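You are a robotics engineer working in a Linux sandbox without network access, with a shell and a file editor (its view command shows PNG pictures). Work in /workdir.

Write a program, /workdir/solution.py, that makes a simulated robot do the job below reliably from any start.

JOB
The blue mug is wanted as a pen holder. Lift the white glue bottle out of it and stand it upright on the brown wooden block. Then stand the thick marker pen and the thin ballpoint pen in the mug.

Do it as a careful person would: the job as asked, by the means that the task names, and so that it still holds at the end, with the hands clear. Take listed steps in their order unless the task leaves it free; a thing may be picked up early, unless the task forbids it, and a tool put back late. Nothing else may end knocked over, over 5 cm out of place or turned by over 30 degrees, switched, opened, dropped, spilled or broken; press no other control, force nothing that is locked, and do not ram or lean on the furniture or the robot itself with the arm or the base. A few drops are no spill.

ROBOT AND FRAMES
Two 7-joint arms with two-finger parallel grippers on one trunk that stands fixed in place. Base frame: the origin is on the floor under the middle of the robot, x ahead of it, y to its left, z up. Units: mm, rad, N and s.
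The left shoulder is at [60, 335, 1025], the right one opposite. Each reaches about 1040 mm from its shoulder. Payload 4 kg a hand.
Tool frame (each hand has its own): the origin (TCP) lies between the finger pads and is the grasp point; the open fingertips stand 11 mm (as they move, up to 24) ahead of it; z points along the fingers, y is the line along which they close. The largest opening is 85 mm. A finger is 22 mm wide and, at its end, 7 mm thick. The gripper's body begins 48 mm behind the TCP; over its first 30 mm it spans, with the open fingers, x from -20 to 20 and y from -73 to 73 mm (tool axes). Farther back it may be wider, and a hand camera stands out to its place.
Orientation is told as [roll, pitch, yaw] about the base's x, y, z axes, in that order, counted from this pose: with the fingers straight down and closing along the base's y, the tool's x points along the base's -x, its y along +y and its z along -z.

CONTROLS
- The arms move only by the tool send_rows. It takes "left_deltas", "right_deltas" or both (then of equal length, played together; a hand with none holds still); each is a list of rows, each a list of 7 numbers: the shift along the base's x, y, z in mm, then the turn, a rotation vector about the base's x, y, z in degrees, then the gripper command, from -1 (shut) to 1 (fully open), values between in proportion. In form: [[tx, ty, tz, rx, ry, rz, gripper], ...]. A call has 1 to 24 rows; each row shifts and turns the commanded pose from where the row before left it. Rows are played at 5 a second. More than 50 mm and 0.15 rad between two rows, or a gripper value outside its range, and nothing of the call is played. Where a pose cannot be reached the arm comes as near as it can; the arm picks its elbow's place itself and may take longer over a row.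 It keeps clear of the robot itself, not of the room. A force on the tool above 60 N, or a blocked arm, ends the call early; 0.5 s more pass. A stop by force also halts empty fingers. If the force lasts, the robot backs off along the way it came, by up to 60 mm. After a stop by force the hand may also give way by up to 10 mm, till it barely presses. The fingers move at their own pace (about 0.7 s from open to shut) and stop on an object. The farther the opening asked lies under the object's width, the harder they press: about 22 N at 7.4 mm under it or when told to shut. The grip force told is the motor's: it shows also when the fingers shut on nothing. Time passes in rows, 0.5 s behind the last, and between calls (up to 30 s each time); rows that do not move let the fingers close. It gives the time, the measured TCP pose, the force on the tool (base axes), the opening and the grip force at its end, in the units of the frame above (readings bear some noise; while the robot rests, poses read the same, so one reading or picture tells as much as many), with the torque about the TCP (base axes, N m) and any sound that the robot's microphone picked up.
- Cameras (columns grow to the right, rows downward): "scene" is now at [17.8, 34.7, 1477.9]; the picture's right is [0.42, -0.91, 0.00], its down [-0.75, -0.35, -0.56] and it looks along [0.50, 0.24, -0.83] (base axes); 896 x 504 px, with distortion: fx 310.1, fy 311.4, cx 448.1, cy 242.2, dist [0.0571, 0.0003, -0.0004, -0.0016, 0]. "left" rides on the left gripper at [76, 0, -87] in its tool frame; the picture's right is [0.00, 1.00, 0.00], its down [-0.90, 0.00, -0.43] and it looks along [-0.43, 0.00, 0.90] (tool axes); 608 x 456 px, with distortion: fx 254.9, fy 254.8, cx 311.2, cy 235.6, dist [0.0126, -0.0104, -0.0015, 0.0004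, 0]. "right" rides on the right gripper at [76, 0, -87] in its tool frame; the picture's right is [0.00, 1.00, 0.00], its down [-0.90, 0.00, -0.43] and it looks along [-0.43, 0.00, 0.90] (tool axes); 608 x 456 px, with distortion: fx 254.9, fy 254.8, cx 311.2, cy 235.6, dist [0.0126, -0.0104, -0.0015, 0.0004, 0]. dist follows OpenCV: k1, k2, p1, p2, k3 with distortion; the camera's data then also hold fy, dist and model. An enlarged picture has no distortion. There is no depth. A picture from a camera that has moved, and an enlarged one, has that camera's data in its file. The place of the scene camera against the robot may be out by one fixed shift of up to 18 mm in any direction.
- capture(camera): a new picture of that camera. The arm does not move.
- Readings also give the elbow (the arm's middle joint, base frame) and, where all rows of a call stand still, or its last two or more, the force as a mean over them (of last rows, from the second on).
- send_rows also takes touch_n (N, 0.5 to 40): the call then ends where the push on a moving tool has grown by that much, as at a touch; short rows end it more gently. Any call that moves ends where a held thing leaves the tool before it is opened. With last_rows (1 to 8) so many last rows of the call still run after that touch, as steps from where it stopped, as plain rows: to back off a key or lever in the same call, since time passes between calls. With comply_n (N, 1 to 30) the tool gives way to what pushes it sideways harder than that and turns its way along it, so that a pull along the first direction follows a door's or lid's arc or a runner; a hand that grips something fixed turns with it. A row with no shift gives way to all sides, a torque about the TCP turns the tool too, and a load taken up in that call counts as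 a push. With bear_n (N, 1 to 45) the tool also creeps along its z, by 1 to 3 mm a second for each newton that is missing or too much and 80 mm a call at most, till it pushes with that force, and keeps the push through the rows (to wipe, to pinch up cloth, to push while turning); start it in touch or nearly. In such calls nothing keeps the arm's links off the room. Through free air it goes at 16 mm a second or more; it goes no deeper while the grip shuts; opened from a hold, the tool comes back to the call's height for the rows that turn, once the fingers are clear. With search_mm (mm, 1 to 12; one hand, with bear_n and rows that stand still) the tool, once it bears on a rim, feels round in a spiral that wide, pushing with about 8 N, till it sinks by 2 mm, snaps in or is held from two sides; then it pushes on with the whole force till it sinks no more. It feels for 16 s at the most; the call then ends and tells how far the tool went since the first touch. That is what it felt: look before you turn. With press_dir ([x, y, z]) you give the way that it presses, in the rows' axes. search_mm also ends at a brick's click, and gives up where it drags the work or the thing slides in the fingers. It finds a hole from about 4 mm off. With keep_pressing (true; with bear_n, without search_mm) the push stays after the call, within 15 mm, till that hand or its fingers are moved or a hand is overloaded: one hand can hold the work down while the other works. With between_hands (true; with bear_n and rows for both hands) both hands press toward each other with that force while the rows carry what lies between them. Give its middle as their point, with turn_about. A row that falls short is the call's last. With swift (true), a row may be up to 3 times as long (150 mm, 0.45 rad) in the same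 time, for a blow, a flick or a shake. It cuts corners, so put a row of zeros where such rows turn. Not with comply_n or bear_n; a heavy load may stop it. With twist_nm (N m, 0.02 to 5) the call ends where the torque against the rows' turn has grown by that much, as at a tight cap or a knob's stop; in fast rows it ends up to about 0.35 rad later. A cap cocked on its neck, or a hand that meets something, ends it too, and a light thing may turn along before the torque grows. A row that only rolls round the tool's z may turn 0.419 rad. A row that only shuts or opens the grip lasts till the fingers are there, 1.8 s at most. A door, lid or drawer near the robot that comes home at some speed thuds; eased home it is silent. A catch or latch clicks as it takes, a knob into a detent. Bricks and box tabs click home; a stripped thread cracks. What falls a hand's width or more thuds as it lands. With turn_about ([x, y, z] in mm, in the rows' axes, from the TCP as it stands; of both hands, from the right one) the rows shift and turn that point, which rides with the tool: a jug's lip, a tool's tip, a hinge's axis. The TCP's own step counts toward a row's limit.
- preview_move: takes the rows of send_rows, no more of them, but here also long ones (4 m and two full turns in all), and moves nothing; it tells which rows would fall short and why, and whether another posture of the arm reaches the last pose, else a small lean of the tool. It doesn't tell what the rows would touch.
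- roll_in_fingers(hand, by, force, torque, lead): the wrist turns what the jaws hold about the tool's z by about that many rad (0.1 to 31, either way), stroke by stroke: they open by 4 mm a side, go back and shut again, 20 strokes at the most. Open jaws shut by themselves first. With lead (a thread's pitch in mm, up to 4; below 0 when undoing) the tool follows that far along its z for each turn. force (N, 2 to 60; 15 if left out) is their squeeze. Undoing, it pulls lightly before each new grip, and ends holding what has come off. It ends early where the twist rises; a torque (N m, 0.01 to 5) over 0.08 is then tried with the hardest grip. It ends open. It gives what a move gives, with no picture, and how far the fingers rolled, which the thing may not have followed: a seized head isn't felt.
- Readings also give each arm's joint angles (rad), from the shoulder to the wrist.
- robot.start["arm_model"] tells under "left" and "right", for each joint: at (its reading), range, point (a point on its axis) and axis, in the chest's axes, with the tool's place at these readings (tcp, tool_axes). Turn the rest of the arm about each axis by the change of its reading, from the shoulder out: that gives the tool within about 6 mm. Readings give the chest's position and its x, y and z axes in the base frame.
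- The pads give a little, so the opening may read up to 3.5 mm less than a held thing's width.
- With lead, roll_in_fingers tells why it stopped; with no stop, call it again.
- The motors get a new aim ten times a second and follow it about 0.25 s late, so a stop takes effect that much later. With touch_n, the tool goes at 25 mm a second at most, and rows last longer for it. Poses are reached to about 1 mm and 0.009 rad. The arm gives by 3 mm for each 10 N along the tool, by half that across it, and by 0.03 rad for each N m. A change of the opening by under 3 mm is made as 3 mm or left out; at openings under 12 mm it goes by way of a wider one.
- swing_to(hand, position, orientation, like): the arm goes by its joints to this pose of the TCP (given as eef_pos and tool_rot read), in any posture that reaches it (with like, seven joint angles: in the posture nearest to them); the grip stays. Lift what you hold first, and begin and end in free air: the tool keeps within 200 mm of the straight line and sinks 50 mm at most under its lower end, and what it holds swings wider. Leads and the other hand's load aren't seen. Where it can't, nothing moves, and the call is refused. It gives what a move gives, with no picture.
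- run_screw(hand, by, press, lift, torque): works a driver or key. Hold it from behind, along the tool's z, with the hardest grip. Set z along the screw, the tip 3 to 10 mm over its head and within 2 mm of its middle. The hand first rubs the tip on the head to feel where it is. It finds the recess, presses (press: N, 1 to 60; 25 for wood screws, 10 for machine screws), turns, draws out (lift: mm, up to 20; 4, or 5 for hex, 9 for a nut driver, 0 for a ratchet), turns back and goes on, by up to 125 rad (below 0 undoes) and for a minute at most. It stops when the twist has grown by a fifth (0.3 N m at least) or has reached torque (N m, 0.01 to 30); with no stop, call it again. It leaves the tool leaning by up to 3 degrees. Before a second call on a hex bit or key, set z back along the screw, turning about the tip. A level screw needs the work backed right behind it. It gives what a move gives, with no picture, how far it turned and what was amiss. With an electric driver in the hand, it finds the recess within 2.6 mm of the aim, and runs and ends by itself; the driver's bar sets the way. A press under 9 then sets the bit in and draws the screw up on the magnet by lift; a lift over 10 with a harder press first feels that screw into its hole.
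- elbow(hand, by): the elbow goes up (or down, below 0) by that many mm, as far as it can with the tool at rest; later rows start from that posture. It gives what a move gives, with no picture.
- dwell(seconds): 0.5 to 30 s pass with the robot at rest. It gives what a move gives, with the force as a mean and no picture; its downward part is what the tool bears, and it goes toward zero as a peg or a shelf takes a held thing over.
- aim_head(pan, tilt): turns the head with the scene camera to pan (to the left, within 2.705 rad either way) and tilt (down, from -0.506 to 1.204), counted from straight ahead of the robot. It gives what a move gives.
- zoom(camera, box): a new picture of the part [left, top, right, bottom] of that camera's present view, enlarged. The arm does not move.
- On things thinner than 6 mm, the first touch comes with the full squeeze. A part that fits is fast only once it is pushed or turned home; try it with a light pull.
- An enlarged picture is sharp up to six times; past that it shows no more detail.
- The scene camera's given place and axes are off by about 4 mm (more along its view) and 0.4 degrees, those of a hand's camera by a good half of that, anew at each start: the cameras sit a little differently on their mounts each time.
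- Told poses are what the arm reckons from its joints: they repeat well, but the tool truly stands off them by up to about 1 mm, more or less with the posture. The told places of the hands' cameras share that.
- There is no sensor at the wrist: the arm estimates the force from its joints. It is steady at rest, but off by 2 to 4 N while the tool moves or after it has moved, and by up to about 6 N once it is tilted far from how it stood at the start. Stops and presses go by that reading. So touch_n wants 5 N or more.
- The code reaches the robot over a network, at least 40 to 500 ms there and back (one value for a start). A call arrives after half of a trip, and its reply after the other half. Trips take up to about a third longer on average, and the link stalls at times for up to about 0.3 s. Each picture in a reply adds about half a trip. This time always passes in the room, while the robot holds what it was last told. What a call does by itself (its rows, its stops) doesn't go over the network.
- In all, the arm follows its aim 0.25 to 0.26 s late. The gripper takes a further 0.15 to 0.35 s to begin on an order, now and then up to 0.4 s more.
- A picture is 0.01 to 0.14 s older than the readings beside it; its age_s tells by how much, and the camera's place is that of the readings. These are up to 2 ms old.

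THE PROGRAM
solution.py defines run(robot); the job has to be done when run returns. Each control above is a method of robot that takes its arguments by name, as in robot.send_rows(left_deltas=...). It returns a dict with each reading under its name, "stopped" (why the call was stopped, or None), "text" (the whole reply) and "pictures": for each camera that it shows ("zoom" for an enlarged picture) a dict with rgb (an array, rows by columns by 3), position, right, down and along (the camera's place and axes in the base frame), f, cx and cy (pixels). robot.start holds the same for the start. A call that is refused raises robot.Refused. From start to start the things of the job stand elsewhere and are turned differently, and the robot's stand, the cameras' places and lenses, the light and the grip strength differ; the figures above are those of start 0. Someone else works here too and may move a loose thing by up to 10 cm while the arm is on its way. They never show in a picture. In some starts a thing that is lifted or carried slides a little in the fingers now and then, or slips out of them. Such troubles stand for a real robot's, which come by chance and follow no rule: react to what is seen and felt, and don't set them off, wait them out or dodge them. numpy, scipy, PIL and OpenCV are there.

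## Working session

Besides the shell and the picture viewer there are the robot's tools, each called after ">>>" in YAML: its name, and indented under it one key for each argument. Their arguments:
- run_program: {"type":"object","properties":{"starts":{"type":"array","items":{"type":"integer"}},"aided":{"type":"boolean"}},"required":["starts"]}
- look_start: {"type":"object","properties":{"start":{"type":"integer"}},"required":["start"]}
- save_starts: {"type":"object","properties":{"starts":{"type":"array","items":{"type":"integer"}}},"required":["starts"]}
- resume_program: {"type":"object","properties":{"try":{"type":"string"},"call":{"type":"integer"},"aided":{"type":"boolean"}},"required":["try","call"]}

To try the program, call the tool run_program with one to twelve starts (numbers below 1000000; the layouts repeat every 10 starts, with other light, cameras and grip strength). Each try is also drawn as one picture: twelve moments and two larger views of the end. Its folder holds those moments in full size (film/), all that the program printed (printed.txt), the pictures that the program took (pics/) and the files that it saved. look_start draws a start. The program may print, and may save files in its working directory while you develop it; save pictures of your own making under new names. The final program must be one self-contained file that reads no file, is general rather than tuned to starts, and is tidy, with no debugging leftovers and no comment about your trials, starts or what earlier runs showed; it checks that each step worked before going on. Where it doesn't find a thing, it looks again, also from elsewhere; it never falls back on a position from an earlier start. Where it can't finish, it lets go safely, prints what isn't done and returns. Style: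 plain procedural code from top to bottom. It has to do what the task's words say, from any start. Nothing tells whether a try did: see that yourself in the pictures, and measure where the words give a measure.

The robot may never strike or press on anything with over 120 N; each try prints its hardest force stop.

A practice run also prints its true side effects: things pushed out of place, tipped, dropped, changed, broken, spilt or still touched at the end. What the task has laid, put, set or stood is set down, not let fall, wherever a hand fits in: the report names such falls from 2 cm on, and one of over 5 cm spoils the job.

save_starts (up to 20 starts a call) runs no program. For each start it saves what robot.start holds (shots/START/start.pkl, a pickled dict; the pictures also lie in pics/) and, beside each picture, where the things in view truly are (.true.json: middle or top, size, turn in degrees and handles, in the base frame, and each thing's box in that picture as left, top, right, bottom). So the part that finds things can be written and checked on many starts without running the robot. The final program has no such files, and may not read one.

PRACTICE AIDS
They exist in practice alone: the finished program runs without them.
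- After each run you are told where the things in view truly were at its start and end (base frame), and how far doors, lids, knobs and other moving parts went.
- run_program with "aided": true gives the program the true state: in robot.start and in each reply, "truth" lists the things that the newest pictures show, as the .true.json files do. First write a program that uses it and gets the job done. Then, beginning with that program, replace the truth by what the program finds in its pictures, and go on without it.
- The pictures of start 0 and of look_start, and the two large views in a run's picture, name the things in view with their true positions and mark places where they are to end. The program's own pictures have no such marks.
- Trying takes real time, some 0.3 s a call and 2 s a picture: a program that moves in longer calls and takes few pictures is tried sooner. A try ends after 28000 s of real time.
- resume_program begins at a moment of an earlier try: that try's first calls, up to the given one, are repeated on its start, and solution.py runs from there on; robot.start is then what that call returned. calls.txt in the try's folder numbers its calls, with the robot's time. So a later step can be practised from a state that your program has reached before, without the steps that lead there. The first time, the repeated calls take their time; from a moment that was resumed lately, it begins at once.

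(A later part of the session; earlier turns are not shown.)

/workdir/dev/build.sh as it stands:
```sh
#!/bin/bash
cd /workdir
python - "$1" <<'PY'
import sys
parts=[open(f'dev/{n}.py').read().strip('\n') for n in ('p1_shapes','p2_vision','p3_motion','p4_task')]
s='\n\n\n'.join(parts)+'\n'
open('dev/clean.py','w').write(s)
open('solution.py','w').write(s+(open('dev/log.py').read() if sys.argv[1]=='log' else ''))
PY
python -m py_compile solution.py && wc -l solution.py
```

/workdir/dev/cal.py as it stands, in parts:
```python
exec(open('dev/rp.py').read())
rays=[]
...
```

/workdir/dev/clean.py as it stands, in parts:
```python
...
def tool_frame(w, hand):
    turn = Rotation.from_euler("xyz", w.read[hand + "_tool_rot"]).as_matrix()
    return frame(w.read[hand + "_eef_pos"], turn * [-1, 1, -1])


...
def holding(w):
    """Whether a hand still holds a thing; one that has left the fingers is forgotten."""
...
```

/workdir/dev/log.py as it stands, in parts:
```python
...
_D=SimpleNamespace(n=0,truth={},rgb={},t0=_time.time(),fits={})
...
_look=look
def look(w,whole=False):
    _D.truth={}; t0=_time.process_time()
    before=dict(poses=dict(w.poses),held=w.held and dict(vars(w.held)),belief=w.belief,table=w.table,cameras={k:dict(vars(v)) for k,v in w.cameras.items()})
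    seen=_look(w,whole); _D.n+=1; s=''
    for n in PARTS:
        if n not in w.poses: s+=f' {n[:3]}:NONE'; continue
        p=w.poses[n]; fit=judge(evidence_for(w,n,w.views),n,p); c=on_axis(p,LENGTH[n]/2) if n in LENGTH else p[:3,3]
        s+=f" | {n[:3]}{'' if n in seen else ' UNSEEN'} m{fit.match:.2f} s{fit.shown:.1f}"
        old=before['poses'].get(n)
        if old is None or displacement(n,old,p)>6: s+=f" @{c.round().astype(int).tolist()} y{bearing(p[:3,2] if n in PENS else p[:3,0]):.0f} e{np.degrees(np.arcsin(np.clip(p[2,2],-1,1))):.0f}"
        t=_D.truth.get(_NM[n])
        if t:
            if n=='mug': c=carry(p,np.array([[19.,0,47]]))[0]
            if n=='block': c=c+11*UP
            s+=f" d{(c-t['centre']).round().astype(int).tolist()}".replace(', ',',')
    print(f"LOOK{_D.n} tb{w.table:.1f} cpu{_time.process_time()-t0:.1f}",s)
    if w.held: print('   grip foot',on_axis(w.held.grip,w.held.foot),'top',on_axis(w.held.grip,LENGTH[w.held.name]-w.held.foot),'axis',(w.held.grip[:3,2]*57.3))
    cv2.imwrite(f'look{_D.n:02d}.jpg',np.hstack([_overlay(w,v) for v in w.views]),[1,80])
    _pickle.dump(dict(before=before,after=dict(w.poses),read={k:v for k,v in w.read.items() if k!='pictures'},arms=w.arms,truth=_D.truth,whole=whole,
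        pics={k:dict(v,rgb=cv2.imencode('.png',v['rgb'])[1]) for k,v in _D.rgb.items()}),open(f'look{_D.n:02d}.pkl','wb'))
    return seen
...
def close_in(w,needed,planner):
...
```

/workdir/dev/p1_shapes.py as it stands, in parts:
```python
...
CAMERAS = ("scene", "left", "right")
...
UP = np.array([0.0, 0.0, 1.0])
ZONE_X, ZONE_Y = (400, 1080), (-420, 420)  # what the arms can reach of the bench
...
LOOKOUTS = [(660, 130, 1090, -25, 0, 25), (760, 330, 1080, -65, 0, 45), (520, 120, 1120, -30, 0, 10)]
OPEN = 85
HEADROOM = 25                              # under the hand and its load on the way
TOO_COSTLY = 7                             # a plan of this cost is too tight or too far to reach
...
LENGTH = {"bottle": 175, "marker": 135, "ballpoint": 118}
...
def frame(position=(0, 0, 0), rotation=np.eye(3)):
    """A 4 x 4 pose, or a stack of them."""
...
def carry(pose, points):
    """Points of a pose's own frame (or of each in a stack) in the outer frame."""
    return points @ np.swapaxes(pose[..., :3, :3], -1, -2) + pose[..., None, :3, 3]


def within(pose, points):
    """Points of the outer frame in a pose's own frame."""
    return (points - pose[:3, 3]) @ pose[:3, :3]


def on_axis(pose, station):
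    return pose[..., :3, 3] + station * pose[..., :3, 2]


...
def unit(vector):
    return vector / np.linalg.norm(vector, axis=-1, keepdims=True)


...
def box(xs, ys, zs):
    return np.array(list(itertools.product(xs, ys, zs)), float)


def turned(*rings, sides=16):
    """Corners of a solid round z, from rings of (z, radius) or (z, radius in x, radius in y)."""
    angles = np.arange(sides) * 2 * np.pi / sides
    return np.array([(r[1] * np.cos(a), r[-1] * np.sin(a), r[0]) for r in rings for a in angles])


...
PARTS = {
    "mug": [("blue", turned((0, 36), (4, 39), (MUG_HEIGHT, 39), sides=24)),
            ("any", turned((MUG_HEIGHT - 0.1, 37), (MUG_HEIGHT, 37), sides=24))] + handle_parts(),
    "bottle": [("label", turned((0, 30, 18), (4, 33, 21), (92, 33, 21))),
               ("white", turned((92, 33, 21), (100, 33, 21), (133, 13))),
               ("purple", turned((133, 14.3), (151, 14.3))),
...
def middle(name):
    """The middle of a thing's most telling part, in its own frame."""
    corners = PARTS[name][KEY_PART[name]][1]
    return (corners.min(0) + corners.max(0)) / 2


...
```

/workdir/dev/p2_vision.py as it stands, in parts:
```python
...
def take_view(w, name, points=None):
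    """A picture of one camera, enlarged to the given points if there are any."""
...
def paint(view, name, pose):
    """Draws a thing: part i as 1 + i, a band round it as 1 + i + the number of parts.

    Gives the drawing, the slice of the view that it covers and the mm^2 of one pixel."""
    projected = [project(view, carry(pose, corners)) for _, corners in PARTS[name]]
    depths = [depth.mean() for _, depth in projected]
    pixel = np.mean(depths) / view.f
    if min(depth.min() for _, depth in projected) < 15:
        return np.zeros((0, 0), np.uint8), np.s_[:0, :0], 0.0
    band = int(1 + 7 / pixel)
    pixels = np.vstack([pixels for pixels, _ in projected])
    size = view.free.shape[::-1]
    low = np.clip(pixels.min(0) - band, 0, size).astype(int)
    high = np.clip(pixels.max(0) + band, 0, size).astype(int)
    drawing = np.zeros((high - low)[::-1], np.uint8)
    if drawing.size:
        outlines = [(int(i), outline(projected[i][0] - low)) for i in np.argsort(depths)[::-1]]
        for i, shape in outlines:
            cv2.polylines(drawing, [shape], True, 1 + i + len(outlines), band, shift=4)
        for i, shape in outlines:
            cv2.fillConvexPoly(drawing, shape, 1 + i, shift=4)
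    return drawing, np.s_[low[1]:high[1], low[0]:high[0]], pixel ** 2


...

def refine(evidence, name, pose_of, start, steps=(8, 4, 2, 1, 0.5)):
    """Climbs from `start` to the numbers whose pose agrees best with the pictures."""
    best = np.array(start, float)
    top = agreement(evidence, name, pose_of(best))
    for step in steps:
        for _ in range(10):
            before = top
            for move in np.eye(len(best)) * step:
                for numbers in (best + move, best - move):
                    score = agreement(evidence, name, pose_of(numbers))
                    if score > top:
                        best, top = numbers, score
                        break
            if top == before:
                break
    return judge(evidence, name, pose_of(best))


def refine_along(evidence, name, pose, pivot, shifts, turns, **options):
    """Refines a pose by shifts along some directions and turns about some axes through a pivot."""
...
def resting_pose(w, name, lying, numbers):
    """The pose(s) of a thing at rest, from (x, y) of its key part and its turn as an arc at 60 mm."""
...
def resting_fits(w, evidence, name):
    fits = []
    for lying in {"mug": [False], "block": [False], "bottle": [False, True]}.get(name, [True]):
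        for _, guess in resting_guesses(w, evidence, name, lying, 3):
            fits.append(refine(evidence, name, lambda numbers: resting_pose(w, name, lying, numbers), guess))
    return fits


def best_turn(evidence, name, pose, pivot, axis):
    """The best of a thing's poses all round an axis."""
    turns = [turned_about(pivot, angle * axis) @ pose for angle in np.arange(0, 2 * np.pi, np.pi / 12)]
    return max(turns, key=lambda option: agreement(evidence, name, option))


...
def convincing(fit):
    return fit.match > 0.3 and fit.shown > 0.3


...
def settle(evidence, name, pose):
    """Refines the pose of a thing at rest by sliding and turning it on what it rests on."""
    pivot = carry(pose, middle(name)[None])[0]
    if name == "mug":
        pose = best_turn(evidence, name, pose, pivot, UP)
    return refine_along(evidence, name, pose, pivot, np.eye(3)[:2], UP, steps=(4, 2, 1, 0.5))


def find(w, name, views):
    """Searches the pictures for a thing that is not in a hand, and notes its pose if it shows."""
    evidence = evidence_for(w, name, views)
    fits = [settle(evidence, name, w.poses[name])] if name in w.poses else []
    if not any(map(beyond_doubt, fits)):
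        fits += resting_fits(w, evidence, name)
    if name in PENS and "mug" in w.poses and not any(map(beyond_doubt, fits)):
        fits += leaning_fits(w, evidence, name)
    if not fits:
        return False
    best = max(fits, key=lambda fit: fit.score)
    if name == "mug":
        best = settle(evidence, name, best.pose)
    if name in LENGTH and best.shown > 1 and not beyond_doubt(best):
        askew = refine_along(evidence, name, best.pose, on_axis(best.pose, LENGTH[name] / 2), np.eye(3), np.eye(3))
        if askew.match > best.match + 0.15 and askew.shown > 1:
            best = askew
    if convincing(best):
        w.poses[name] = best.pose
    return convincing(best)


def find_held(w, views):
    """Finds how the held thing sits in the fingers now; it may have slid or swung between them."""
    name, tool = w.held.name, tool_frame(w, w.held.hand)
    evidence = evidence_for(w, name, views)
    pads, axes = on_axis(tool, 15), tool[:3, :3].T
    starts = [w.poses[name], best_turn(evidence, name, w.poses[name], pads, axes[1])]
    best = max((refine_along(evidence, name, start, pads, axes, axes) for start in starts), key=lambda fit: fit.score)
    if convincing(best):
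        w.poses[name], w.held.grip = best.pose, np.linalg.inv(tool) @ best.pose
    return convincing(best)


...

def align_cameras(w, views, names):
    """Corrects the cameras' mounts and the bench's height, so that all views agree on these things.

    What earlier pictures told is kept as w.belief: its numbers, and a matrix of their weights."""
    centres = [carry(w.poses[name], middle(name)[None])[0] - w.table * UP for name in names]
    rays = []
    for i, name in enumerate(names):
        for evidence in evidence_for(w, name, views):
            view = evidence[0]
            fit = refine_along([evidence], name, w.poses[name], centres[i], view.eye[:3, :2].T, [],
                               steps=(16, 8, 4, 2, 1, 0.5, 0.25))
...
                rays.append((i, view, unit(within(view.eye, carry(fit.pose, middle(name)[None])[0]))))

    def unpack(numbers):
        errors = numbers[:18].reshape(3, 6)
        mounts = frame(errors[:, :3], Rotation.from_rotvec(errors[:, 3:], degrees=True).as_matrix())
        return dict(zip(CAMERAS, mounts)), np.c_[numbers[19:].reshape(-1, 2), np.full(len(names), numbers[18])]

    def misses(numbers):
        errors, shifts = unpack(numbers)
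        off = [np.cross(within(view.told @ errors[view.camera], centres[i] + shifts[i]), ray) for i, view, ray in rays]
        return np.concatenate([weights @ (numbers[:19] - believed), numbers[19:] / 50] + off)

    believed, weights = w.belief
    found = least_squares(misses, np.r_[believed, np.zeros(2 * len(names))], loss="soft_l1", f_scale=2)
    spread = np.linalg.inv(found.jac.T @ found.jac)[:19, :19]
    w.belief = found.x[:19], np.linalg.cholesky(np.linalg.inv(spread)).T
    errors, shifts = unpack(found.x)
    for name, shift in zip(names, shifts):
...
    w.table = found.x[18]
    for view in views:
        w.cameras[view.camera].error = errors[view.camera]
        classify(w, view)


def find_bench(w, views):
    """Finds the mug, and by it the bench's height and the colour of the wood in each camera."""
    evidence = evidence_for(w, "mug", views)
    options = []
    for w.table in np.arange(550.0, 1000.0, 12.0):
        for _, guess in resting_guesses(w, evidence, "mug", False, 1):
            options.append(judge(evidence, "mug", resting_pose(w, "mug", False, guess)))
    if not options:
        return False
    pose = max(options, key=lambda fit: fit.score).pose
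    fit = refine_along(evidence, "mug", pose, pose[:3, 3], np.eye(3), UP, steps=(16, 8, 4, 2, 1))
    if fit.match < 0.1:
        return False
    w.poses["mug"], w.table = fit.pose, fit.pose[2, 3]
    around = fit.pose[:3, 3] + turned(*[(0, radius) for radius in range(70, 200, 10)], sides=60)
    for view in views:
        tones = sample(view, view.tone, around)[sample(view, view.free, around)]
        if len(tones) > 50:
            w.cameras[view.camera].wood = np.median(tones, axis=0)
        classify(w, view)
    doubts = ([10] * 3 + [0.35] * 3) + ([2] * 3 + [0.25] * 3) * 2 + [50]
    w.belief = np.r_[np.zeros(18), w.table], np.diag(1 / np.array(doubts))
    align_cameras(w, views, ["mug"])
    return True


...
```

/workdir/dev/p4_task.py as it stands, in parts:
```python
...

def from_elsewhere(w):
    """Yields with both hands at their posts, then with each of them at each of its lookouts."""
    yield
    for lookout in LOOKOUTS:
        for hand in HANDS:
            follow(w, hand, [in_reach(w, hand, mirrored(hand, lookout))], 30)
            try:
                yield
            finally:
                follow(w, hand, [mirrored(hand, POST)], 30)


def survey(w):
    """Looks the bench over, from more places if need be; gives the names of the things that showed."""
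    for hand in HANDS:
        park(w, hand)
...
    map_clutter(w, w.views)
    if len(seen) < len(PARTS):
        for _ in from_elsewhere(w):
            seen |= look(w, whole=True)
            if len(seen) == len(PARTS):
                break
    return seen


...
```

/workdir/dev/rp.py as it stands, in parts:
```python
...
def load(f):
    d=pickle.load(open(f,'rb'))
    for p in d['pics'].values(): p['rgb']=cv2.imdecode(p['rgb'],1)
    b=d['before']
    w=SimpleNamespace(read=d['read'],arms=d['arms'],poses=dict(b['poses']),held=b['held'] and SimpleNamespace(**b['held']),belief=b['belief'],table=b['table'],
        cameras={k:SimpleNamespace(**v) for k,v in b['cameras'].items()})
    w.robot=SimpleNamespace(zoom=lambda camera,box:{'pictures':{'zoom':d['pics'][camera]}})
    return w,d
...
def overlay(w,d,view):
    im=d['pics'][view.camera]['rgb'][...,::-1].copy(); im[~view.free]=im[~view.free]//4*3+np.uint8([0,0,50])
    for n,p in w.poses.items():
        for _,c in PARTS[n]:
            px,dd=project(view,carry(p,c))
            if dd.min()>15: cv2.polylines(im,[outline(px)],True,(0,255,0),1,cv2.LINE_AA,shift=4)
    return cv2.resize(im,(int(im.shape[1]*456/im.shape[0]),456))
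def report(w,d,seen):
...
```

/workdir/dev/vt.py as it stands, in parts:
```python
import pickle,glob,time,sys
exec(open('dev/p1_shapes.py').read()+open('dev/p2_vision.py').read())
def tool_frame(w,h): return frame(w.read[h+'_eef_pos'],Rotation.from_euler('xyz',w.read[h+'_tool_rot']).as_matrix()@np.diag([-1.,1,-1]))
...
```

```bash
cd /workdir && python - <<'EOF'
s=open('dev/p2_vision.py').read()
s=s.replace('''    Gives the drawing, the slice of the view that it covers and the mm^2 of one pixel."""''','''    Gives the drawing, the slice of the view that it covers and what one pixel counts: its mm^2,
    but no more than 1, so that coarse views count less."""''')
s=s.replace("np.s_[low[1]:high[1], low[0]:high[0]], pixel ** 2","np.s_[low[1]:high[1], low[0]:high[0]], min(pixel, 1) ** 2")
a=s.index('    starts = [w.poses[name], best_turn'); b=s.index('    if convincing(best):\n        w.poses[name], w.held.grip')
s=s[:a]+'''    best = refine_along(evidence, name, w.poses[name], pads, axes, axes[1])
    if best.match < 0.4:
        swung = refine_along(evidence, name, best_turn(evidence, name, w.poses[name], pads, axes[1]), pads, axes, axes[1])
        if swung.match > best.match + 0.15:
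            best = swung
'''+s[b:]
s=s.replace("steps=(8, 4, 2, 1, 0.5)):","steps=(4, 2, 1, 0.5)):")
s=s.replace("resting_pose(w, name, lying, numbers), guess))","resting_pose(w, name, lying, numbers), guess, COARSE))")
s=s.replace("pivot, np.eye(3)[:2], UP, steps=(4, 2, 1, 0.5))","pivot, np.eye(3)[:2], UP)")
s=s.replace("steps=(16, 8, 4, 2, 1))","steps=COARSE)")
s=s.replace('''view.eye[:3, :2].T, [],
                               steps=(16, 8, 4, 2, 1, 0.5, 0.25))
            if fit.match > 0.4 and fit.shown > 0.6:
                rays.append((i, view, unit(within(view.eye, carry(fit.pose, middle(name)[None])[0]))))
''','''view.eye[:3, :2].T, [], steps=COARSE)
            ray = within(view.eye, carry(fit.pose, middle(name)[None])[0])
            if fit.match > 0.4 and fit.shown > 0.6:
                rays.append((i, view, unit(ray) / (1 + ray[2] / view.f)))
''')
s=s.replace('''    for name, shift in zip(names, shifts):
        w.poses[name] = frame(shift - w.table * UP) @ w.poses[name]
''','''    slides = dict(zip(names, shifts[:, :2]))
    for name in w.poses:
        w.poses[name] = frame(np.r_[slides.get(name, (0, 0)), found.x[18] - w.table]) @ w.poses[name]
''')
open('dev/p2_vision.py','w').write(s)
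s=open('dev/p1_shapes.py').read()
s=s.replace('''OPEN = 85
''','''COARSE = (12, 6, 3, 1.5, 0.7, 0.3)         # steps of a fit that may start far off
OPEN = 85
''')
open('dev/p1_shapes.py','w').write(s)

s=open('dev/p4_task.py').read()
a=s.index('def look'); b=s.index('def from_elsewhere')
s=s[:a]+'''def look(w, margin=110):
    """Finds the things anew, within some margin of where they were; gives the names of those that showed."""
    if holding(w):
        w.poses[w.held.name] = tool_frame(w, w.held.hand) @ w.held.grip
    zone = box(ZONE_X, ZONE_Y, (w.table, w.table + 150))
    around = np.vstack([on_axis(pose, LENGTH.get(name, 0) / 2) + turned((-40, margin), (100, 60), sides=8)
                        for name, pose in w.poses.items()])
    w.views = [take_view(w, name, zone if name == "scene" else around) for name in CAMERAS]
    seen = {w.held.name} if w.held and find_held(w, w.views) else set()
    loose = [name for name in PARTS if not (w.held and name == w.held.name) and find(w, name, w.views)]
    align_cameras(w, w.views, [name for name in loose if is_level(w.poses[name])])
    return seen | set(loose)


'''+s[b:]
s=s.replace('''    seen = look(w, whole=len(w.poses) < len(PARTS))
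''','''    seen = look(w, 110 if len(w.poses) == len(PARTS) else 250)
''')
s=s.replace("look(w, whole=True)","look(w, 350)")
open('dev/p4_task.py','w').write(s)
s=open('dev/p2_vision.py').read()
s=s.replace('''def align_cameras''','''def is_level(pose):
    """Whether a thing stands upright or lies flat."""
    return abs(pose[2, 2]) > 0.9999 or abs(pose[2, 2]) < 0.01


def align_cameras''')
open('dev/p2_vision.py','w').write(s)
s=open('dev/log.py').read()
s=s.replace("def look(w,whole=False)","def look(w,whole=110)")
s=s.replace('''_close_in=close_in''','''_fb=find_bench
def find_bench(w,views):
    r=_fb(w,views); print('BENCH',r,w.table)
    _pickle.dump(dict(before=dict(poses={},held=None,belief=None,table=0,cameras={k:dict(vars(v),error=np.eye(4),wood=np.float32([0.03,-0.12,5])) for k,v in w.cameras.items()}),read={k:v for k,v in w.read.items() if k!='pictures'},arms=w.arms,truth=_D.truth,
        pics={k:dict(v,rgb=cv2.imencode('.png',v['rgb'])[1]) for k,v in _D.rgb.items()}),open(f'look00.pkl','wb'))
    return r
_close_in=close_in''')
open('dev/log.py','w').write(s)
EOF
dev/build.sh log
cat > dev/re1.py <<'EOF'
exec(open('dev/rp.py').read())
ims=[]
for f in sys.argv[1:]:
    w,d=load(f); t0=time.time(); seen=look(w); print(f[5:],f'{time.time()-t0:.1f}s',report(w,d,seen))
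    ims.append(np.hstack([overlay(w,d,v) for v in w.views]))
W=max(i.shape[1] for i in ims); im=np.vstack([np.pad(i,((0,0),(0,W-i.shape[1]),(0,0))) for i in ims[:4]])
cv2.imwrite('my/a.png',cv2.resize(im,None,fx=.85,fy=.85,interpolation=cv2.INTER_AREA))
EOF
python dev/re1.py runs/011_start40/look{08,10,03,01,12}.pkl
```

```text
1212 solution.py
011_start40/look08.pkl 0.9s tb764.3 | mug m0.76 s1.6 d[-1,-1,-1] | bot m0.52 s1.1 d[3,0,-1] | blo m0.83 s0.7 d[1,0,-1] | mar m0.65 s1.8 d[1,-2,-1] | bal m0.63 s1.9 d[-1,-1,0]
011_start40/look10.pkl 1.1s tb765.1 | mug m0.78 s2.5 d[0,0,0] | bot m0.77 s2.5 d[3,0,0] | blo m0.85 s2.3 d[1,0,0] | mar m0.70 s2.7 d[1,-2,0] | bal m0.67 s2.6 d[0,0,1]
011_start40/look03.pkl 1.4s tb767.1 | mug m0.77 s1.7 d[-3,-1,2] | bot m0.68 s1.7 d[-5,-1,3] | blo m0.78 s1.7 d[-4,2,2] | mar m0.67 s1.6 d[-2,-1,2] | bal m0.38 s1.6 d[-4,-1,3]
011_start40/look01.pkl 2.1s tb768.5 | mug m0.77 s1.7 d[-3,-1,4] | bot m0.67 s1.6 d[-5,0,4] | blo m0.79 s1.7 d[-3,1,4] | mar m0.65 s1.6 d[-1,-1,4] | bal m0.45 s1.6 d[-4,0,4]
011_start40/look12.pkl 1.0s tb765.6 | mug m0.79 s2.5 d[1,0,1] | bot m0.77 s2.5 d[3,0,1] | blo m0.84 s2.3 d[0,1,1] | mar m0.71 s2.6 d[2,-1,1] | bal m0.65 s2.7 d[0,1,1]
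```

>>> run_program:
  starts: [40,41,43]
  aided: true

```text
start 40: the program ran to its end; ended at 708 s after 453 calls; force stops 0; side effects: none; picture: runs/012_start40/film.png
truly, at the start (base frame, mm): glue bottle middle [770.0, 120.0, 859.0], turned -90.0 degrees; burnishing block middle [834.0, -59.0, 776.0], turned -85.0 degrees; marker pen middle [594.0, -38.0, 774.0], turned -115.0 degrees; mug middle [770.0, 102.0, 812.0], turned -90.0 degrees; ballpoint pen middle [670.0, -40.0, 769.0], turned -90.0 degrees
truly, at the end (base frame, mm): glue bottle middle [835.0, -63.0, 874.0], turned -90.0 degrees; burnishing block middle [834.0, -59.0, 776.0], turned -85.0 degrees; marker pen middle [793.0, 126.0, 840.0], turned -152.0 degrees; mug middle [770.0, 102.0, 812.0], turned -90.0 degrees; ballpoint pen middle [772.0, 122.0, 821.0], turned -107.0 degrees; scrubbing brush middle [707.0, -210.0, 802.0], turned 0.0 degrees
truly, parts that move: desk lamp switch slides from 0 (shut) to 2 (open) mm: -0 at the start, -0 to -0 on the way, -0 at the end
574, -233, 775] y-141 e0 d[-219,-359,-65] | bal m0.30 s1.2 @[772, 123, 824] y-95 e-55 d[0,1,3]
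CLOSE_IN {'marker'} None
  plan right cost2.65 goal[530, -269, 794, -141, 0, -30] ('right', (1, 30, 0, 20))  cpu1.0
   t672 r n24 [518, -287, 906, -93, 0, -8] w38.4 F[0.3, 0.0, 1.1] q[-0.1, 0.5, -0.2, 1.7, -0.1, 0.9, -1.6]  
   t674 r n8 [530, -270, 906, -141, 0, -30] w38.4 F[-1.1, 0.1, 0.4] q[-0.4, 0.4, -0.3, 2.1, -0.7, 0.4, -1.7]  
LOOK72 tb766.5 cpu2.2  | mug m0.73 s1.5 d[-2,-4,1] | bot m0.74 s1.5 d[-4,2,2] | blo m0.60 s1.3 d[-3,1,1] | mar m0.51 s2.5 d[-221,-357,-65] | bal UNSEEN m0.35 s0.9 d[0,1,3]
  plan right cost2.67 goal[528, -267, 794, -141, 0, -30] ('right', (1, 30, 0, 20))  cpu0.2
   t678 r n3 [529, -266, 838, -141, 0, -30] w38.4 F[0.3, -0.4, 0.9] q[-0.5, 0.6, -0.5, 2.1, -0.8, 0.1, -1.6]  
LOOK73 tb766.5 cpu2.4  | mug m0.72 s1.5 d[-2,-4,1] | bot m0.74 s1.5 d[-4,2,2] | blo m0.49 s1.4 d[-3,0,1] | mar m0.50 s2.8 @[568, -221, 775] y-145 e0 d[-225,-347,-65] | bal m0.35 s1.1 @[777, 128, 827] y-77 e-60 d[5,6,6]
  plan right cost2.67 goal[521, -254, 794, -145, 0, -30] ('right', (1, 30, 0, 20))  cpu0.2
   t683 r n3 [520, -254, 840, -145, 0, -30] w38.4 F[-0.2, 0.5, -1.5] q[-0.4, 0.6, -0.6, 2.2, -0.9, 0.0, -1.6]  
   t685 r n7 [522, -253, 806, -145, 0, -30] w38.4 F[-1.0, -0.7, 0.9] q[-0.5, 0.7, -0.7, 2.2, -0.8, -0.2, -1.6]  
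   t690 r n20 [522, -254, 786, -145, 0, -30] w38.4 F[-0.9, 1.4, 0.3] q[-0.5, 0.8, -0.7, 2.2, -0.7, -0.2, -1.7]  
   t691 r n4 [521, -254, 794, -145, 0, -30] w38.4 F[0.6, 0.1, -0.3] q[-0.5, 0.8, -0.7, 2.2, -0.8, -0.2, -1.7]  
   t693 r n1 [521, -254, 794, -145, 0, -30] w0.0 F[-0.1, -0.2, -1.1] q[-0.5, 0.8, -0.7, 2.2, -0.8, -0.2, -1.7]  
   t694 r n1 [521, -254, 794, -145, 0, -30] w37.9 F[-0.1, -0.2, -1.0] q[-0.5, 0.8, -0.7, 2.2, -0.8, -0.2, -1.7]  
   t696 r n6 [520, -254, 840, -145, 0, -30] w37.9 F[-1.7, -0.1, -1.1] q[-0.5, 0.6, -0.6, 2.2, -0.8, 0.0, -1.7]  
   t702 r n24 [495, -311, 999, -15, 0, 27] w37.9 F[-0.4, 0.6, -1.5] q[-0.0, 0.1, -0.2, 2.0, 0.4, 0.6, -0.7]  
   t706 r n11 [481, -339, 1080, 50, 0, 55] w37.9 F[-2.2, 1.6, -0.5] q[-0.5, 0.2, 0.2, 2.0, -1.1, 1.2, 2.1]  
   t707 r n1 [480, -339, 1080, 50, 0, 55] w84.7 F[-2.0, 1.8, 0.1] q[-0.5, 0.2, 0.2, 2.0, -1.1, 1.2, 2.1]  
LOOK74 tb766.5 cpu2.1  | mug m0.74 s1.9 d[-3,-4,1] | bot m0.73 s2.0 d[-4,2,2] | blo m0.64 s1.6 d[-4,1,1] | mar m0.43 s2.7 @[573, -232, 775] y-141 e0 d[-220,-358,-65] | bal m0.30 s1.2 @[770, 122, 824] y-98 e-55 d[-2,0,3]
Not done: the marker to the mug
real 577 cpu 160

start 41: the program ran to its end; ended at 441 s after 291 calls; force stops 0; side effects: none; picture: runs/012_start41/film.png
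truly, at the start (base frame, mm): glue bottle middle [820.0, 120.0, 859.0], turned -90.0 degrees; burnishing block middle [866.0, -79.0, 776.0], turned -21.0 degrees; marker pen middle [677.0, 226.0, 774.0], turned -153.0 degrees; mug middle [820.0, 102.0, 812.0], turned -90.0 degrees; ballpoint pen middle [720.0, -40.0, 769.0], turned -90.0 degrees; scrubbing brush middle [757.0, -210.0, 802.0], turned 0.0 degrees
truly, at the end (base frame, mm): glue bottle middle [866.0, -79.0, 874.0], turned -87.0 degrees; burnishing block middle [866.0, -79.0, 776.0], turned -21.0 degrees; marker pen middle [825.0, 137.0, 839.0], turned 63.0 degrees; mug middle [820.0, 102.0, 812.0], turned -90.0 degrees; ballpoint pen middle [836.0, 130.0, 828.0], turned -118.0 degrees; scrubbing brush middle [757.0, -210.0, 802.0], turned 0.0 degrees
truly, parts that move: desk lamp switch slides from 0 (shut) to 2 (open) mm: -0 at the start, -0 to -0 on the way, -0 at the end
, 1.1, -2.1, -0.8, 0.6]  
   t402 l n9 [720, 16, 862, 105, 0, -40] w9.2 F[-0.6, 1.8, -1.9] q[-0.2, 1.4, -1.4, 1.1, -2.2, -0.9, 0.6]  
LOOK46 tb765.0 cpu1.5  | mug m0.79 s0.5 d[1,-3,0] | bot m0.79 s1.6 d[2,2,-1] | blo m0.75 s1.5 d[2,1,0] | mar m0.37 s1.7 @[742, -225, 774] y-170 e0 d[-87,-359,-64] | bal m0.54 s1.5 @[736, -40, 840] y-75 e-1 d[1,-1,0]
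   grip foot [-74.9   1.5  92.3] top [14.7  1.5 15.5] axis [-43.5   0.   37.3]
CLOSE_IN {'mug'} ballpoint
  plan left cost0.88 goal[810, 123, 892, -13, -4, 49]  [ 3.2 -3.5  0.7  4.9 -8.1  3.5] cpu0.6
   t411 l n24 [737, 108, 995, 29, -3, 17] w8.7 F[0.9, -1.3, -1.6] q[0.1, 1.1, -1.3, 0.6, -1.8, -1.6, 1.9]  
   t414 l n12 [812, 129, 1002, -13, -3, 49] w8.7 F[-0.2, -2.1, -0.9] q[-0.3, 1.1, -1.3, 1.3, -1.4, -0.9, 2.1]  
LOOK47 tb765.1 cpu1.3  | mug m0.75 s2.0 d[2,-1,0] | bot m0.79 s2.3 d[1,1,-1] | blo m0.71 s1.3 d[3,0,0] | mar m0.40 s1.9 @[741, -242, 774] y169 e0 d[-88,-376,-64] | bal m0.49 s1.5 @[832, 121, 945] y-114 e-86 d[-1,0,1]
   grip foot [-73.4   0.5  92.3] top [16.2  0.5 15.5] axis [-43.5   0.   37.3]
  plan left cost0.24 goal[808, 124, 891, -13, -4, 49]  [ 3.2 -3.5  0.7  4.9 -8.1  3.5] cpu0.6
   t418 l n1 [811, 130, 1000, -13, -3, 49] w8.7 F[1.0, -2.5, -0.6] q[-0.3, 1.1, -1.3, 1.3, -1.4, -0.9, 2.1]  
   t423 l n18 [810, 125, 912, -13, -3, 49] w8.7 F[0.1, -1.1, -1.2] q[-0.3, 1.2, -1.2, 1.4, -1.2, -0.8, 1.9]  
   t428 l n21 [808, 123, 891, -13, -4, 49] w8.7 F[0.4, -1.8, -0.9] q[-0.3, 1.2, -1.2, 1.5, -1.2, -0.8, 1.8]  
LOOK48 tb765.1 cpu1.2  | mug m0.72 s1.9 d[2,-1,0] | bot m0.78 s2.0 d[2,1,-1] | blo m0.72 s1.4 d[3,0,0] | mar m0.37 s1.5 d[-87,-377,-65] | bal m0.43 s0.7 @[829, 114, 837] y-99 e-86 d[1,-1,3]
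   grip foot [-69.6   0.5  92.5] top [18.7  0.5 14.3] axis [-42.9   0.   38. ]
   t432 l n1 [808, 123, 891, -13, -4, 49] w20.7 F[0.4, -1.7, -1.0] q[-0.3, 1.2, -1.2, 1.5, -1.2, -0.8, 1.8]  
   t434 l n10 [785, 129, 941, -13, -4, 49] w20.7 F[1.9, 0.0, -1.7] q[-0.3, 1.1, -1.3, 1.5, -1.3, -0.8, 1.9]  
   t438 l n15 [480, 340, 1081, -50, 0, 55] w20.7 F[0.1, 0.4, -0.9] q[-1.2, 1.5, -2.4, 2.0, -2.0, -1.3, 3.1]  
   t440 l n1 [480, 340, 1080, -50, 0, 55] w85.1 F[-0.7, 0.1, -0.6] q[-1.2, 1.5, -2.4, 2.0, -2.0, -1.3, 3.1]  
LOOK49 tb765.0 cpu1.6  | mug m0.80 s2.0 d[2,-1,0] | bot m0.80 s2.3 d[2,1,-1] | blo m0.75 s1.7 d[2,1,0] | mar m0.58 s1.0 @[821, 136, 838] y53 e68 d[-4,-1,-1] | bal m0.64 s0.4 @[840, 137, 831] y-99 e-79 d[4,7,3]
Done: the glue bottle stands on the block, and both pens stand in the mug.
real 381 cpu 82

start 43: the program ran to its end; ended at 882 s after 572 calls; force stops 0; side effects: none; picture: runs/012_start43/film.png
truly, at the start (base frame, mm): glue bottle middle [720.0, 70.0, 859.0], turned -90.0 degrees; burnishing block middle [715.0, -96.0, 776.0], turned -92.0 degrees; marker pen middle [561.0, -74.0, 774.0], turned 60.0 degrees; mug middle [720.0, 52.0, 812.0], turned -90.0 degrees; ballpoint pen middle [620.0, -90.0, 769.0], turned -90.0 degrees; scrubbing brush middle [657.0, -260.0, 802.0], turned 0.0 degrees
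truly, at the end (base frame, mm): glue bottle middle [666.0, 225.0, 852.0], turned -78.0 degrees; burnishing block middle [715.0, -96.0, 776.0], turned -92.0 degrees; marker pen middle [561.0, -74.0, 774.0], turned 60.0 degrees; mug middle [720.0, 52.0, 812.0], turned -90.0 degrees; ballpoint pen middle [620.0, -90.0, 769.0], turned -90.0 degrees; scrubbing brush middle [657.0, -260.0, 802.0], turned 0.0 degrees; belt blank middle [690.0, 456.0, 737.0], its own corners [[1100.0, 463.0, 770.0], [486.0, 473.0, 771.0], [466.0, 453.0, 489.0], [1010.0, 433.0, 773.0]], 100% lying open; belt blank middle [703.0, 433.0, 733.0], its own corners [[1125.0, 423.0, 761.0], [496.0, 471.0, 765.0], [486.0, 376.0, 491.0], [1036.0, 398.0, 769.0]], 100% lying open; belt blank middle [687.0, 447.0, 726.0], its own corners [[1102.0, 452.0, 761.0], [476.0, 438.0, 618.0], [482.0, 370.0, 459.0], [1015.0, 421.0, 772.0]], 100% lying open; belt blank middle [702.0, 460.0, 734.0], its own corners [[1127.0, 455.0, 762.0], [471.0, 423.0, 489.0], [470.0, 405.0, 494.0], [1035.0, 434.0, 770.0]], 100% lying open; belt blank middle [723.0, 438.0, 731.0], its own corners [[1180.0, 431.0, 761.0], [491.0, 474.0, 764.0], [484.0, 380.0, 473.0], [1119.0, 413.0, 766.0]], 100% lying open; belt blank middle [703.0, 432.0, 718.0], its own corners [[1143.0, 408.0, 761.0], [492.0, 462.0, 761.0], [488.0, 434.0, 418.0], [1083.0, 389.0, 761.0]], 100% lying open; belt blank middle [692.0, 498.0, 717.0], its own corners [[1063.0, 488.0, 772.0], [424.0, 524.0, 695.0], [422.0, 495.0, 389.0], [1152.0, 460.0, 766.0]], 100% lying open; belt blank middle [670.0, 447.0, 692.0], its own corners [[1093.0, 437.0, 769.0], [452.0, 493.0, 588.0], [455.0, 462.0, 319.0], [761.0, 398.0, 766.0]], 100% lying open
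 t841 r n1 [657, 220, 957, 43, 0, 70] w29.2 F[1.0, 0.3, -0.1] q[0.5, 0.9, -0.4, 1.6, -0.2, -0.5, 0.4]  
   t843 r n5 [658, 219, 934, 43, 0, 70] w29.2 F[2.0, 0.3, 0.5] q[0.5, 0.9, -0.4, 1.6, -0.2, -0.6, 0.4]  
   t848 r n21 [658, 218, 913, 43, 0, 70] w29.2 F[2.5, 0.5, 0.2] q[0.5, 1.0, -0.4, 1.6, -0.1, -0.6, 0.4]  
   t850 r n6 [658, 219, 958, 43, 0, 71] w29.2 F[2.1, 0.8, -1.8] q[0.5, 0.9, -0.4, 1.6, -0.2, -0.5, 0.4]  
LOOK89 tb765.0 cpu1.0  | mug UNSEEN m0.00 s0.0 d[-4,-4,0] | bot UNSEEN m0.26 s1.3 d[7,7,-14] | blo UNSEEN m0.00 s0.0 d[-1,-1,0] | mar m0.71 s1.6 d[-3,-1,0] | bal m0.71 s0.7 d[-2,2,1]
   grip foot [-141.6    0.    70.8] top [23.2  0.  12. ] axis [ 54.    0.  -19.2]
CLOSE_IN set() bottle
  plan right cost0.51 goal[658, 219, 914, 43, 0, 70]  [  0.5   0.    0.   -3.1 232.1  -8. ] cpu0.4
   t853 r n1 [658, 220, 957, 43, 0, 70] w29.2 F[2.3, 0.9, -0.8] q[0.5, 0.9, -0.3, 1.6, -0.2, -0.5, 0.4]  
   t854 r n5 [658, 219, 934, 43, 0, 70] w29.2 F[2.3, 1.1, 0.1] q[0.5, 0.9, -0.4, 1.6, -0.1, -0.6, 0.4]  
   t859 r n20 [658, 219, 914, 43, 0, 70] w29.2 F[1.6, 2.1, -0.6] q[0.5, 1.0, -0.4, 1.6, -0.1, -0.6, 0.4]  
   t861 r n6 [658, 219, 958, 43, 0, 70] w29.2 F[2.2, -0.3, -0.8] q[0.5, 0.9, -0.3, 1.6, -0.2, -0.5, 0.4]  
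LOOK90 tb765.0 cpu1.2  | mug UNSEEN m0.00 s0.0 d[-4,-4,0] | bot UNSEEN m0.26 s1.3 d[7,7,-15] | blo UNSEEN m0.00 s0.0 d[-1,-1,0] | mar m0.71 s1.6 d[-4,-1,0] | bal m0.71 s0.7 d[-2,2,1]
   grip foot [-141.6    0.    70.8] top [23.2  0.  12. ] axis [ 54.    0.  -19.2]
   t868 r n24 [658, 219, 909, 43, 0, 70] w29.2 F[3.3, 1.6, -0.9] q[0.5, 1.0, -0.3, 1.6, -0.1, -0.6, 0.4]  
   t870 r n24 [658, 219, 907, 43, 0, 71] w29.2 F[3.0, 1.1, 1.7] q[0.5, 1.0, -0.3, 1.6, -0.1, -0.6, 0.4] STOP stopped in row 6 (right hand): the force on the tool changed by as much as  
   t872 r n1 [658, 219, 907, 43, 0, 71] w49.2 F[2.5, 1.0, 1.7] q[0.5, 1.0, -0.3, 1.6, -0.1, -0.6, 0.4]  
   t874 r n9 [657, 218, 958, 43, 0, 71] w49.6 F[2.0, 0.4, 1.7] q[0.5, 0.9, -0.3, 1.6, -0.2, -0.6, 0.4]  
   t880 r n21 [480, -340, 1080, 50, 0, 55] w49.2 F[2.1, 0.7, 0.9] q[-0.5, 0.2, 0.2, 2.0, -1.1, 1.2, 2.1]  
   t881 r n1 [480, -339, 1080, 50, 0, 55] w85.1 F[2.0, 0.6, 1.2] q[-0.5, 0.2, 0.2, 2.0, -1.1, 1.2, 2.1]  
LOOK91 tb764.8 cpu1.1  | mug m0.78 s2.3 d[-3,-3,0] | bot m0.81 s2.7 @[662, 223, 852] y-79 e90 d[-4,-2,0] | blo m0.85 s2.5 d[-2,0,0] | mar m0.71 s2.5 d[-4,-1,0] | bal m0.63 s3.0 d[-3,0,0]
Not done: the bottle to the block, the marker to the mug, the ballpoint to the mug
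real 723 cpu 139
```

```bash
cd /workdir && cat > dev/sh.sh <<'EOF'
#!/bin/bash
# usage: sh.sh dir from to  (line range)
sed -n "$2,$3p" runs/$1/printed.txt | sed -e 's/, /,/g' -e 's/stopped in row \([0-9]*\) ([a-z]* hand): the force on the tool changed.*/touch \1/' -e 's/ F\[[^]]*\]//' | cut -c1-260
EOF
chmod +x dev/sh.sh; dev/sh.sh 012_start43 1 42
```

```text
   t7 l n22 [480,340,1081,-50,0,55] w85.1 q[-0.8,0.2,-0.1,2.0,-1.0,1.2,2.1]  
   t12 r n22 [480,-340,1081,50,0,55] w85.1 q[-1.1,0.2,-0.5,2.0,-1.0,1.1,2.0]  
BENCH True 768.8078745188401
LOOK1 tb765.2 cpu2.7  | mug m0.84 s2.5 d[-2,-2,0] | bot m0.85 s2.2 @[716,70,860] y84 e90 d[-4,0,1] | blo m0.86 s2.4 @[713,-95,765] y88 e90 d[-2,1,0] | mar m0.74 s2.9 @[557,-75,774] y59 e0 d[-4,-1,0] | bal m0.70 s2.7 @[617,-87,770] y-90 e0 d[-3,3,1]
CLOSE_IN {'bottle'} None
  plan right cost0.61 goal[712,67,915,32,0,70] ('right',0)  cpu0.3
   t24 r n17 [711,67,983,31,0,70] w85.1 q[0.5,0.7,-0.1,1.8,-0.0,-0.6,0.0]  
LOOK2 tb764.8 cpu0.9  | mug m0.79 s1.5 d[-3,-2,0] | bot m0.68 s1.6 d[-4,0,0] | blo m0.84 s1.0 d[-3,2,0] | mar m0.68 s1.7 d[-3,0,0] | bal m0.63 s1.9 d[-3,0,0]
  plan right cost0.61 goal[712,67,915,32,0,70] ('right',0)  cpu0.0
   t27 r n1 [712,68,986,32,0,70] w85.1 q[0.5,0.7,-0.1,1.7,-0.0,-0.6,0.0]  
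   t30 r n11 [712,67,935,32,0,70] w85.1 q[0.5,0.8,-0.1,1.8,-0.0,-0.7,0.0]  
   t34 r n21 [712,67,914,31,0,70] w85.1 q[0.5,0.9,-0.1,1.8,-0.0,-0.7,0.1]  
   t36 r n1 [712,67,914,31,0,70] w29.2 q[0.5,0.9,-0.1,1.8,-0.0,-0.7,0.1]  
   t40 r n15 [712,66,1028,31,0,70] w29.2 q[0.5,0.6,-0.1,1.7,-0.0,-0.5,0.1]  
LOOK3 tb764.8 cpu1.0  | mug m0.77 s1.6 d[-3,-3,0] | bot m0.47 s1.1 @[717,70,970] y86 e90 d[-3,0,-2] | blo m0.81 s1.6 d[-2,0,0] | mar m0.66 s1.8 d[-3,0,0] | bal m0.59 s2.0 d[-3,0,0]
   grip foot [-134.2   -0.5   56.3] top [30.1 -0.5 -3.9] axis [ 53.8  -0.  -19.7]
CLOSE_IN {'block'} bottle
  plan right cost0.73 goal[707,-100,924,31,0,70]  [11.3  0.   0.   0.   0.  -8. ] cpu0.2
   t45 r n9 [707,-100,1029,31,0,70] w29.2 q[-0.0,0.6,-0.3,1.9,0.5,-0.6,-0.1]  
LOOK4 tb764.8 cpu0.9  | mug m0.72 s1.7 d[-3,-3,0] | bot m0.50 s1.6 @[714,-95,967] y86 e88 d[-1,1,-7] | blo m0.57 s0.9 d[-3,0,0] | mar m0.70 s1.8 d[-3,0,0] | bal m0.58 s2.0 d[-3,0,0]
   grip foot [-139.3   -0.    56.7] top [27.4 -0.   3.4] axis [ 54.6  -0.  -17.4]
  plan right cost0.07 goal[702,-102,929,31,0,72]  [11.3  0.   0.   0.   0.  -8. ] cpu0.2
   t48 r n4 [702,-102,972,31,0,72] w29.2 q[0.0,0.7,-0.2,2.0,0.4,-0.8,-0.0]  
LOOK5 tb764.8 cpu0.9  | mug m0.69 s1.9 d[-3,-2,0] | bot m0.57 s1.2 @[711,-96,907] y86 e90 d[-1,1,-10] | blo m0.41 s1.0 d[-3,0,0] | mar m0.67 s1.8 d[-3,0,0] | bal m0.62 s1.9 d[-3,1,0]
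   grip foot [-141.3   -0.    56.7] top [25.4 -0.   3.4] axis [ 54.6  -0.  -17.4]
  plan right cost0.07 goal[703,-102,931,31,0,72]  [11.3  0.   0.   0.   0.  -8. ] cpu0.2
   t51 r n1 [703,-102,973,31,0,72] w29.2 q[0.0,0.7,-0.2,2.0,0.4,-0.8,-0.0]  
   t53 r n5 [702,-101,951,31,0,72] w29.2 q[0.1,0.7,-0.2,2.0,0.4,-0.9,-0.0]  
   t58 r n21 [703,-101,930,31,0,72] w29.2 q[0.1,0.8,-0.2,2.0,0.4,-0.9,0.0]  
   t60 r n6 [703,-102,974,31,0,72] w29.2 q[0.0,0.7,-0.2,2.0,0.4,-0.8,-0.0]  
LOOK6 tb764.8 cpu1.1  | mug m0.69 s1.9 d[-3,-3,0] | bot m0.57 s1.2 d[0,1,-9] | blo m0.45 s1.0 d[-3,0,0] | mar m0.68 s1.8 d[-3,0,0] | bal m0.60 s1.9 d[-3,0,0]
   grip foot [-141.    -0.    57.8] top [25.3 -0.   3.2] axis [ 54.4  -0.  -17.9]
CLOSE_IN {'block'} bottle
  plan right cost0.76 goal[703,-102,931,32,0,72]  [12.2  0.   0.   0.   0.  -8. ] cpu0.2
   t62 r n1 [702,-102,973,33,0,72] w29.2 q[0.0,0.7,-0.2,2.0,0.4,-0.8,-0.1]  
   t64 r n5 [703,-100,950,32,0,72] w29.2 q[0.0,0.7,-0.2,2.0,0.4,-0.8,-0.0]  
   t69 r n20 [703,-102,931,32,0,72] w29.2 q[0.0,0.8,-0.2,2.0,0.4,-0.9,-0.0]  
   t71 r n6 [703,-102,974,32,0,72] w29.2 q[0.0,0.7,-0.2,2.0,0.4,-0.8,-0.1]  
LOOK7 tb764.8 cpu0.8  | mug m0.69 s1.9 d[-3,-3,0] | bot m0.55 s1.2 d[-1,1,-10] | blo m0.42 s1.0 d[-3,0,0] | mar m0.67 s1.8 d[-3,0,0] | bal m0.61 s1.9 d[-3,1,0]
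   grip foot [-141.7    0.    55.5] top [25.5  0.   3.6] axis [ 54.7  -0.  -17. ]
CLOSE_IN {'block'} bottle
  plan right cost0.78 goal[703,-102,931,33,0,73]  [12.6  0.   0.   0.   0.  -8. ] cpu0.2
```

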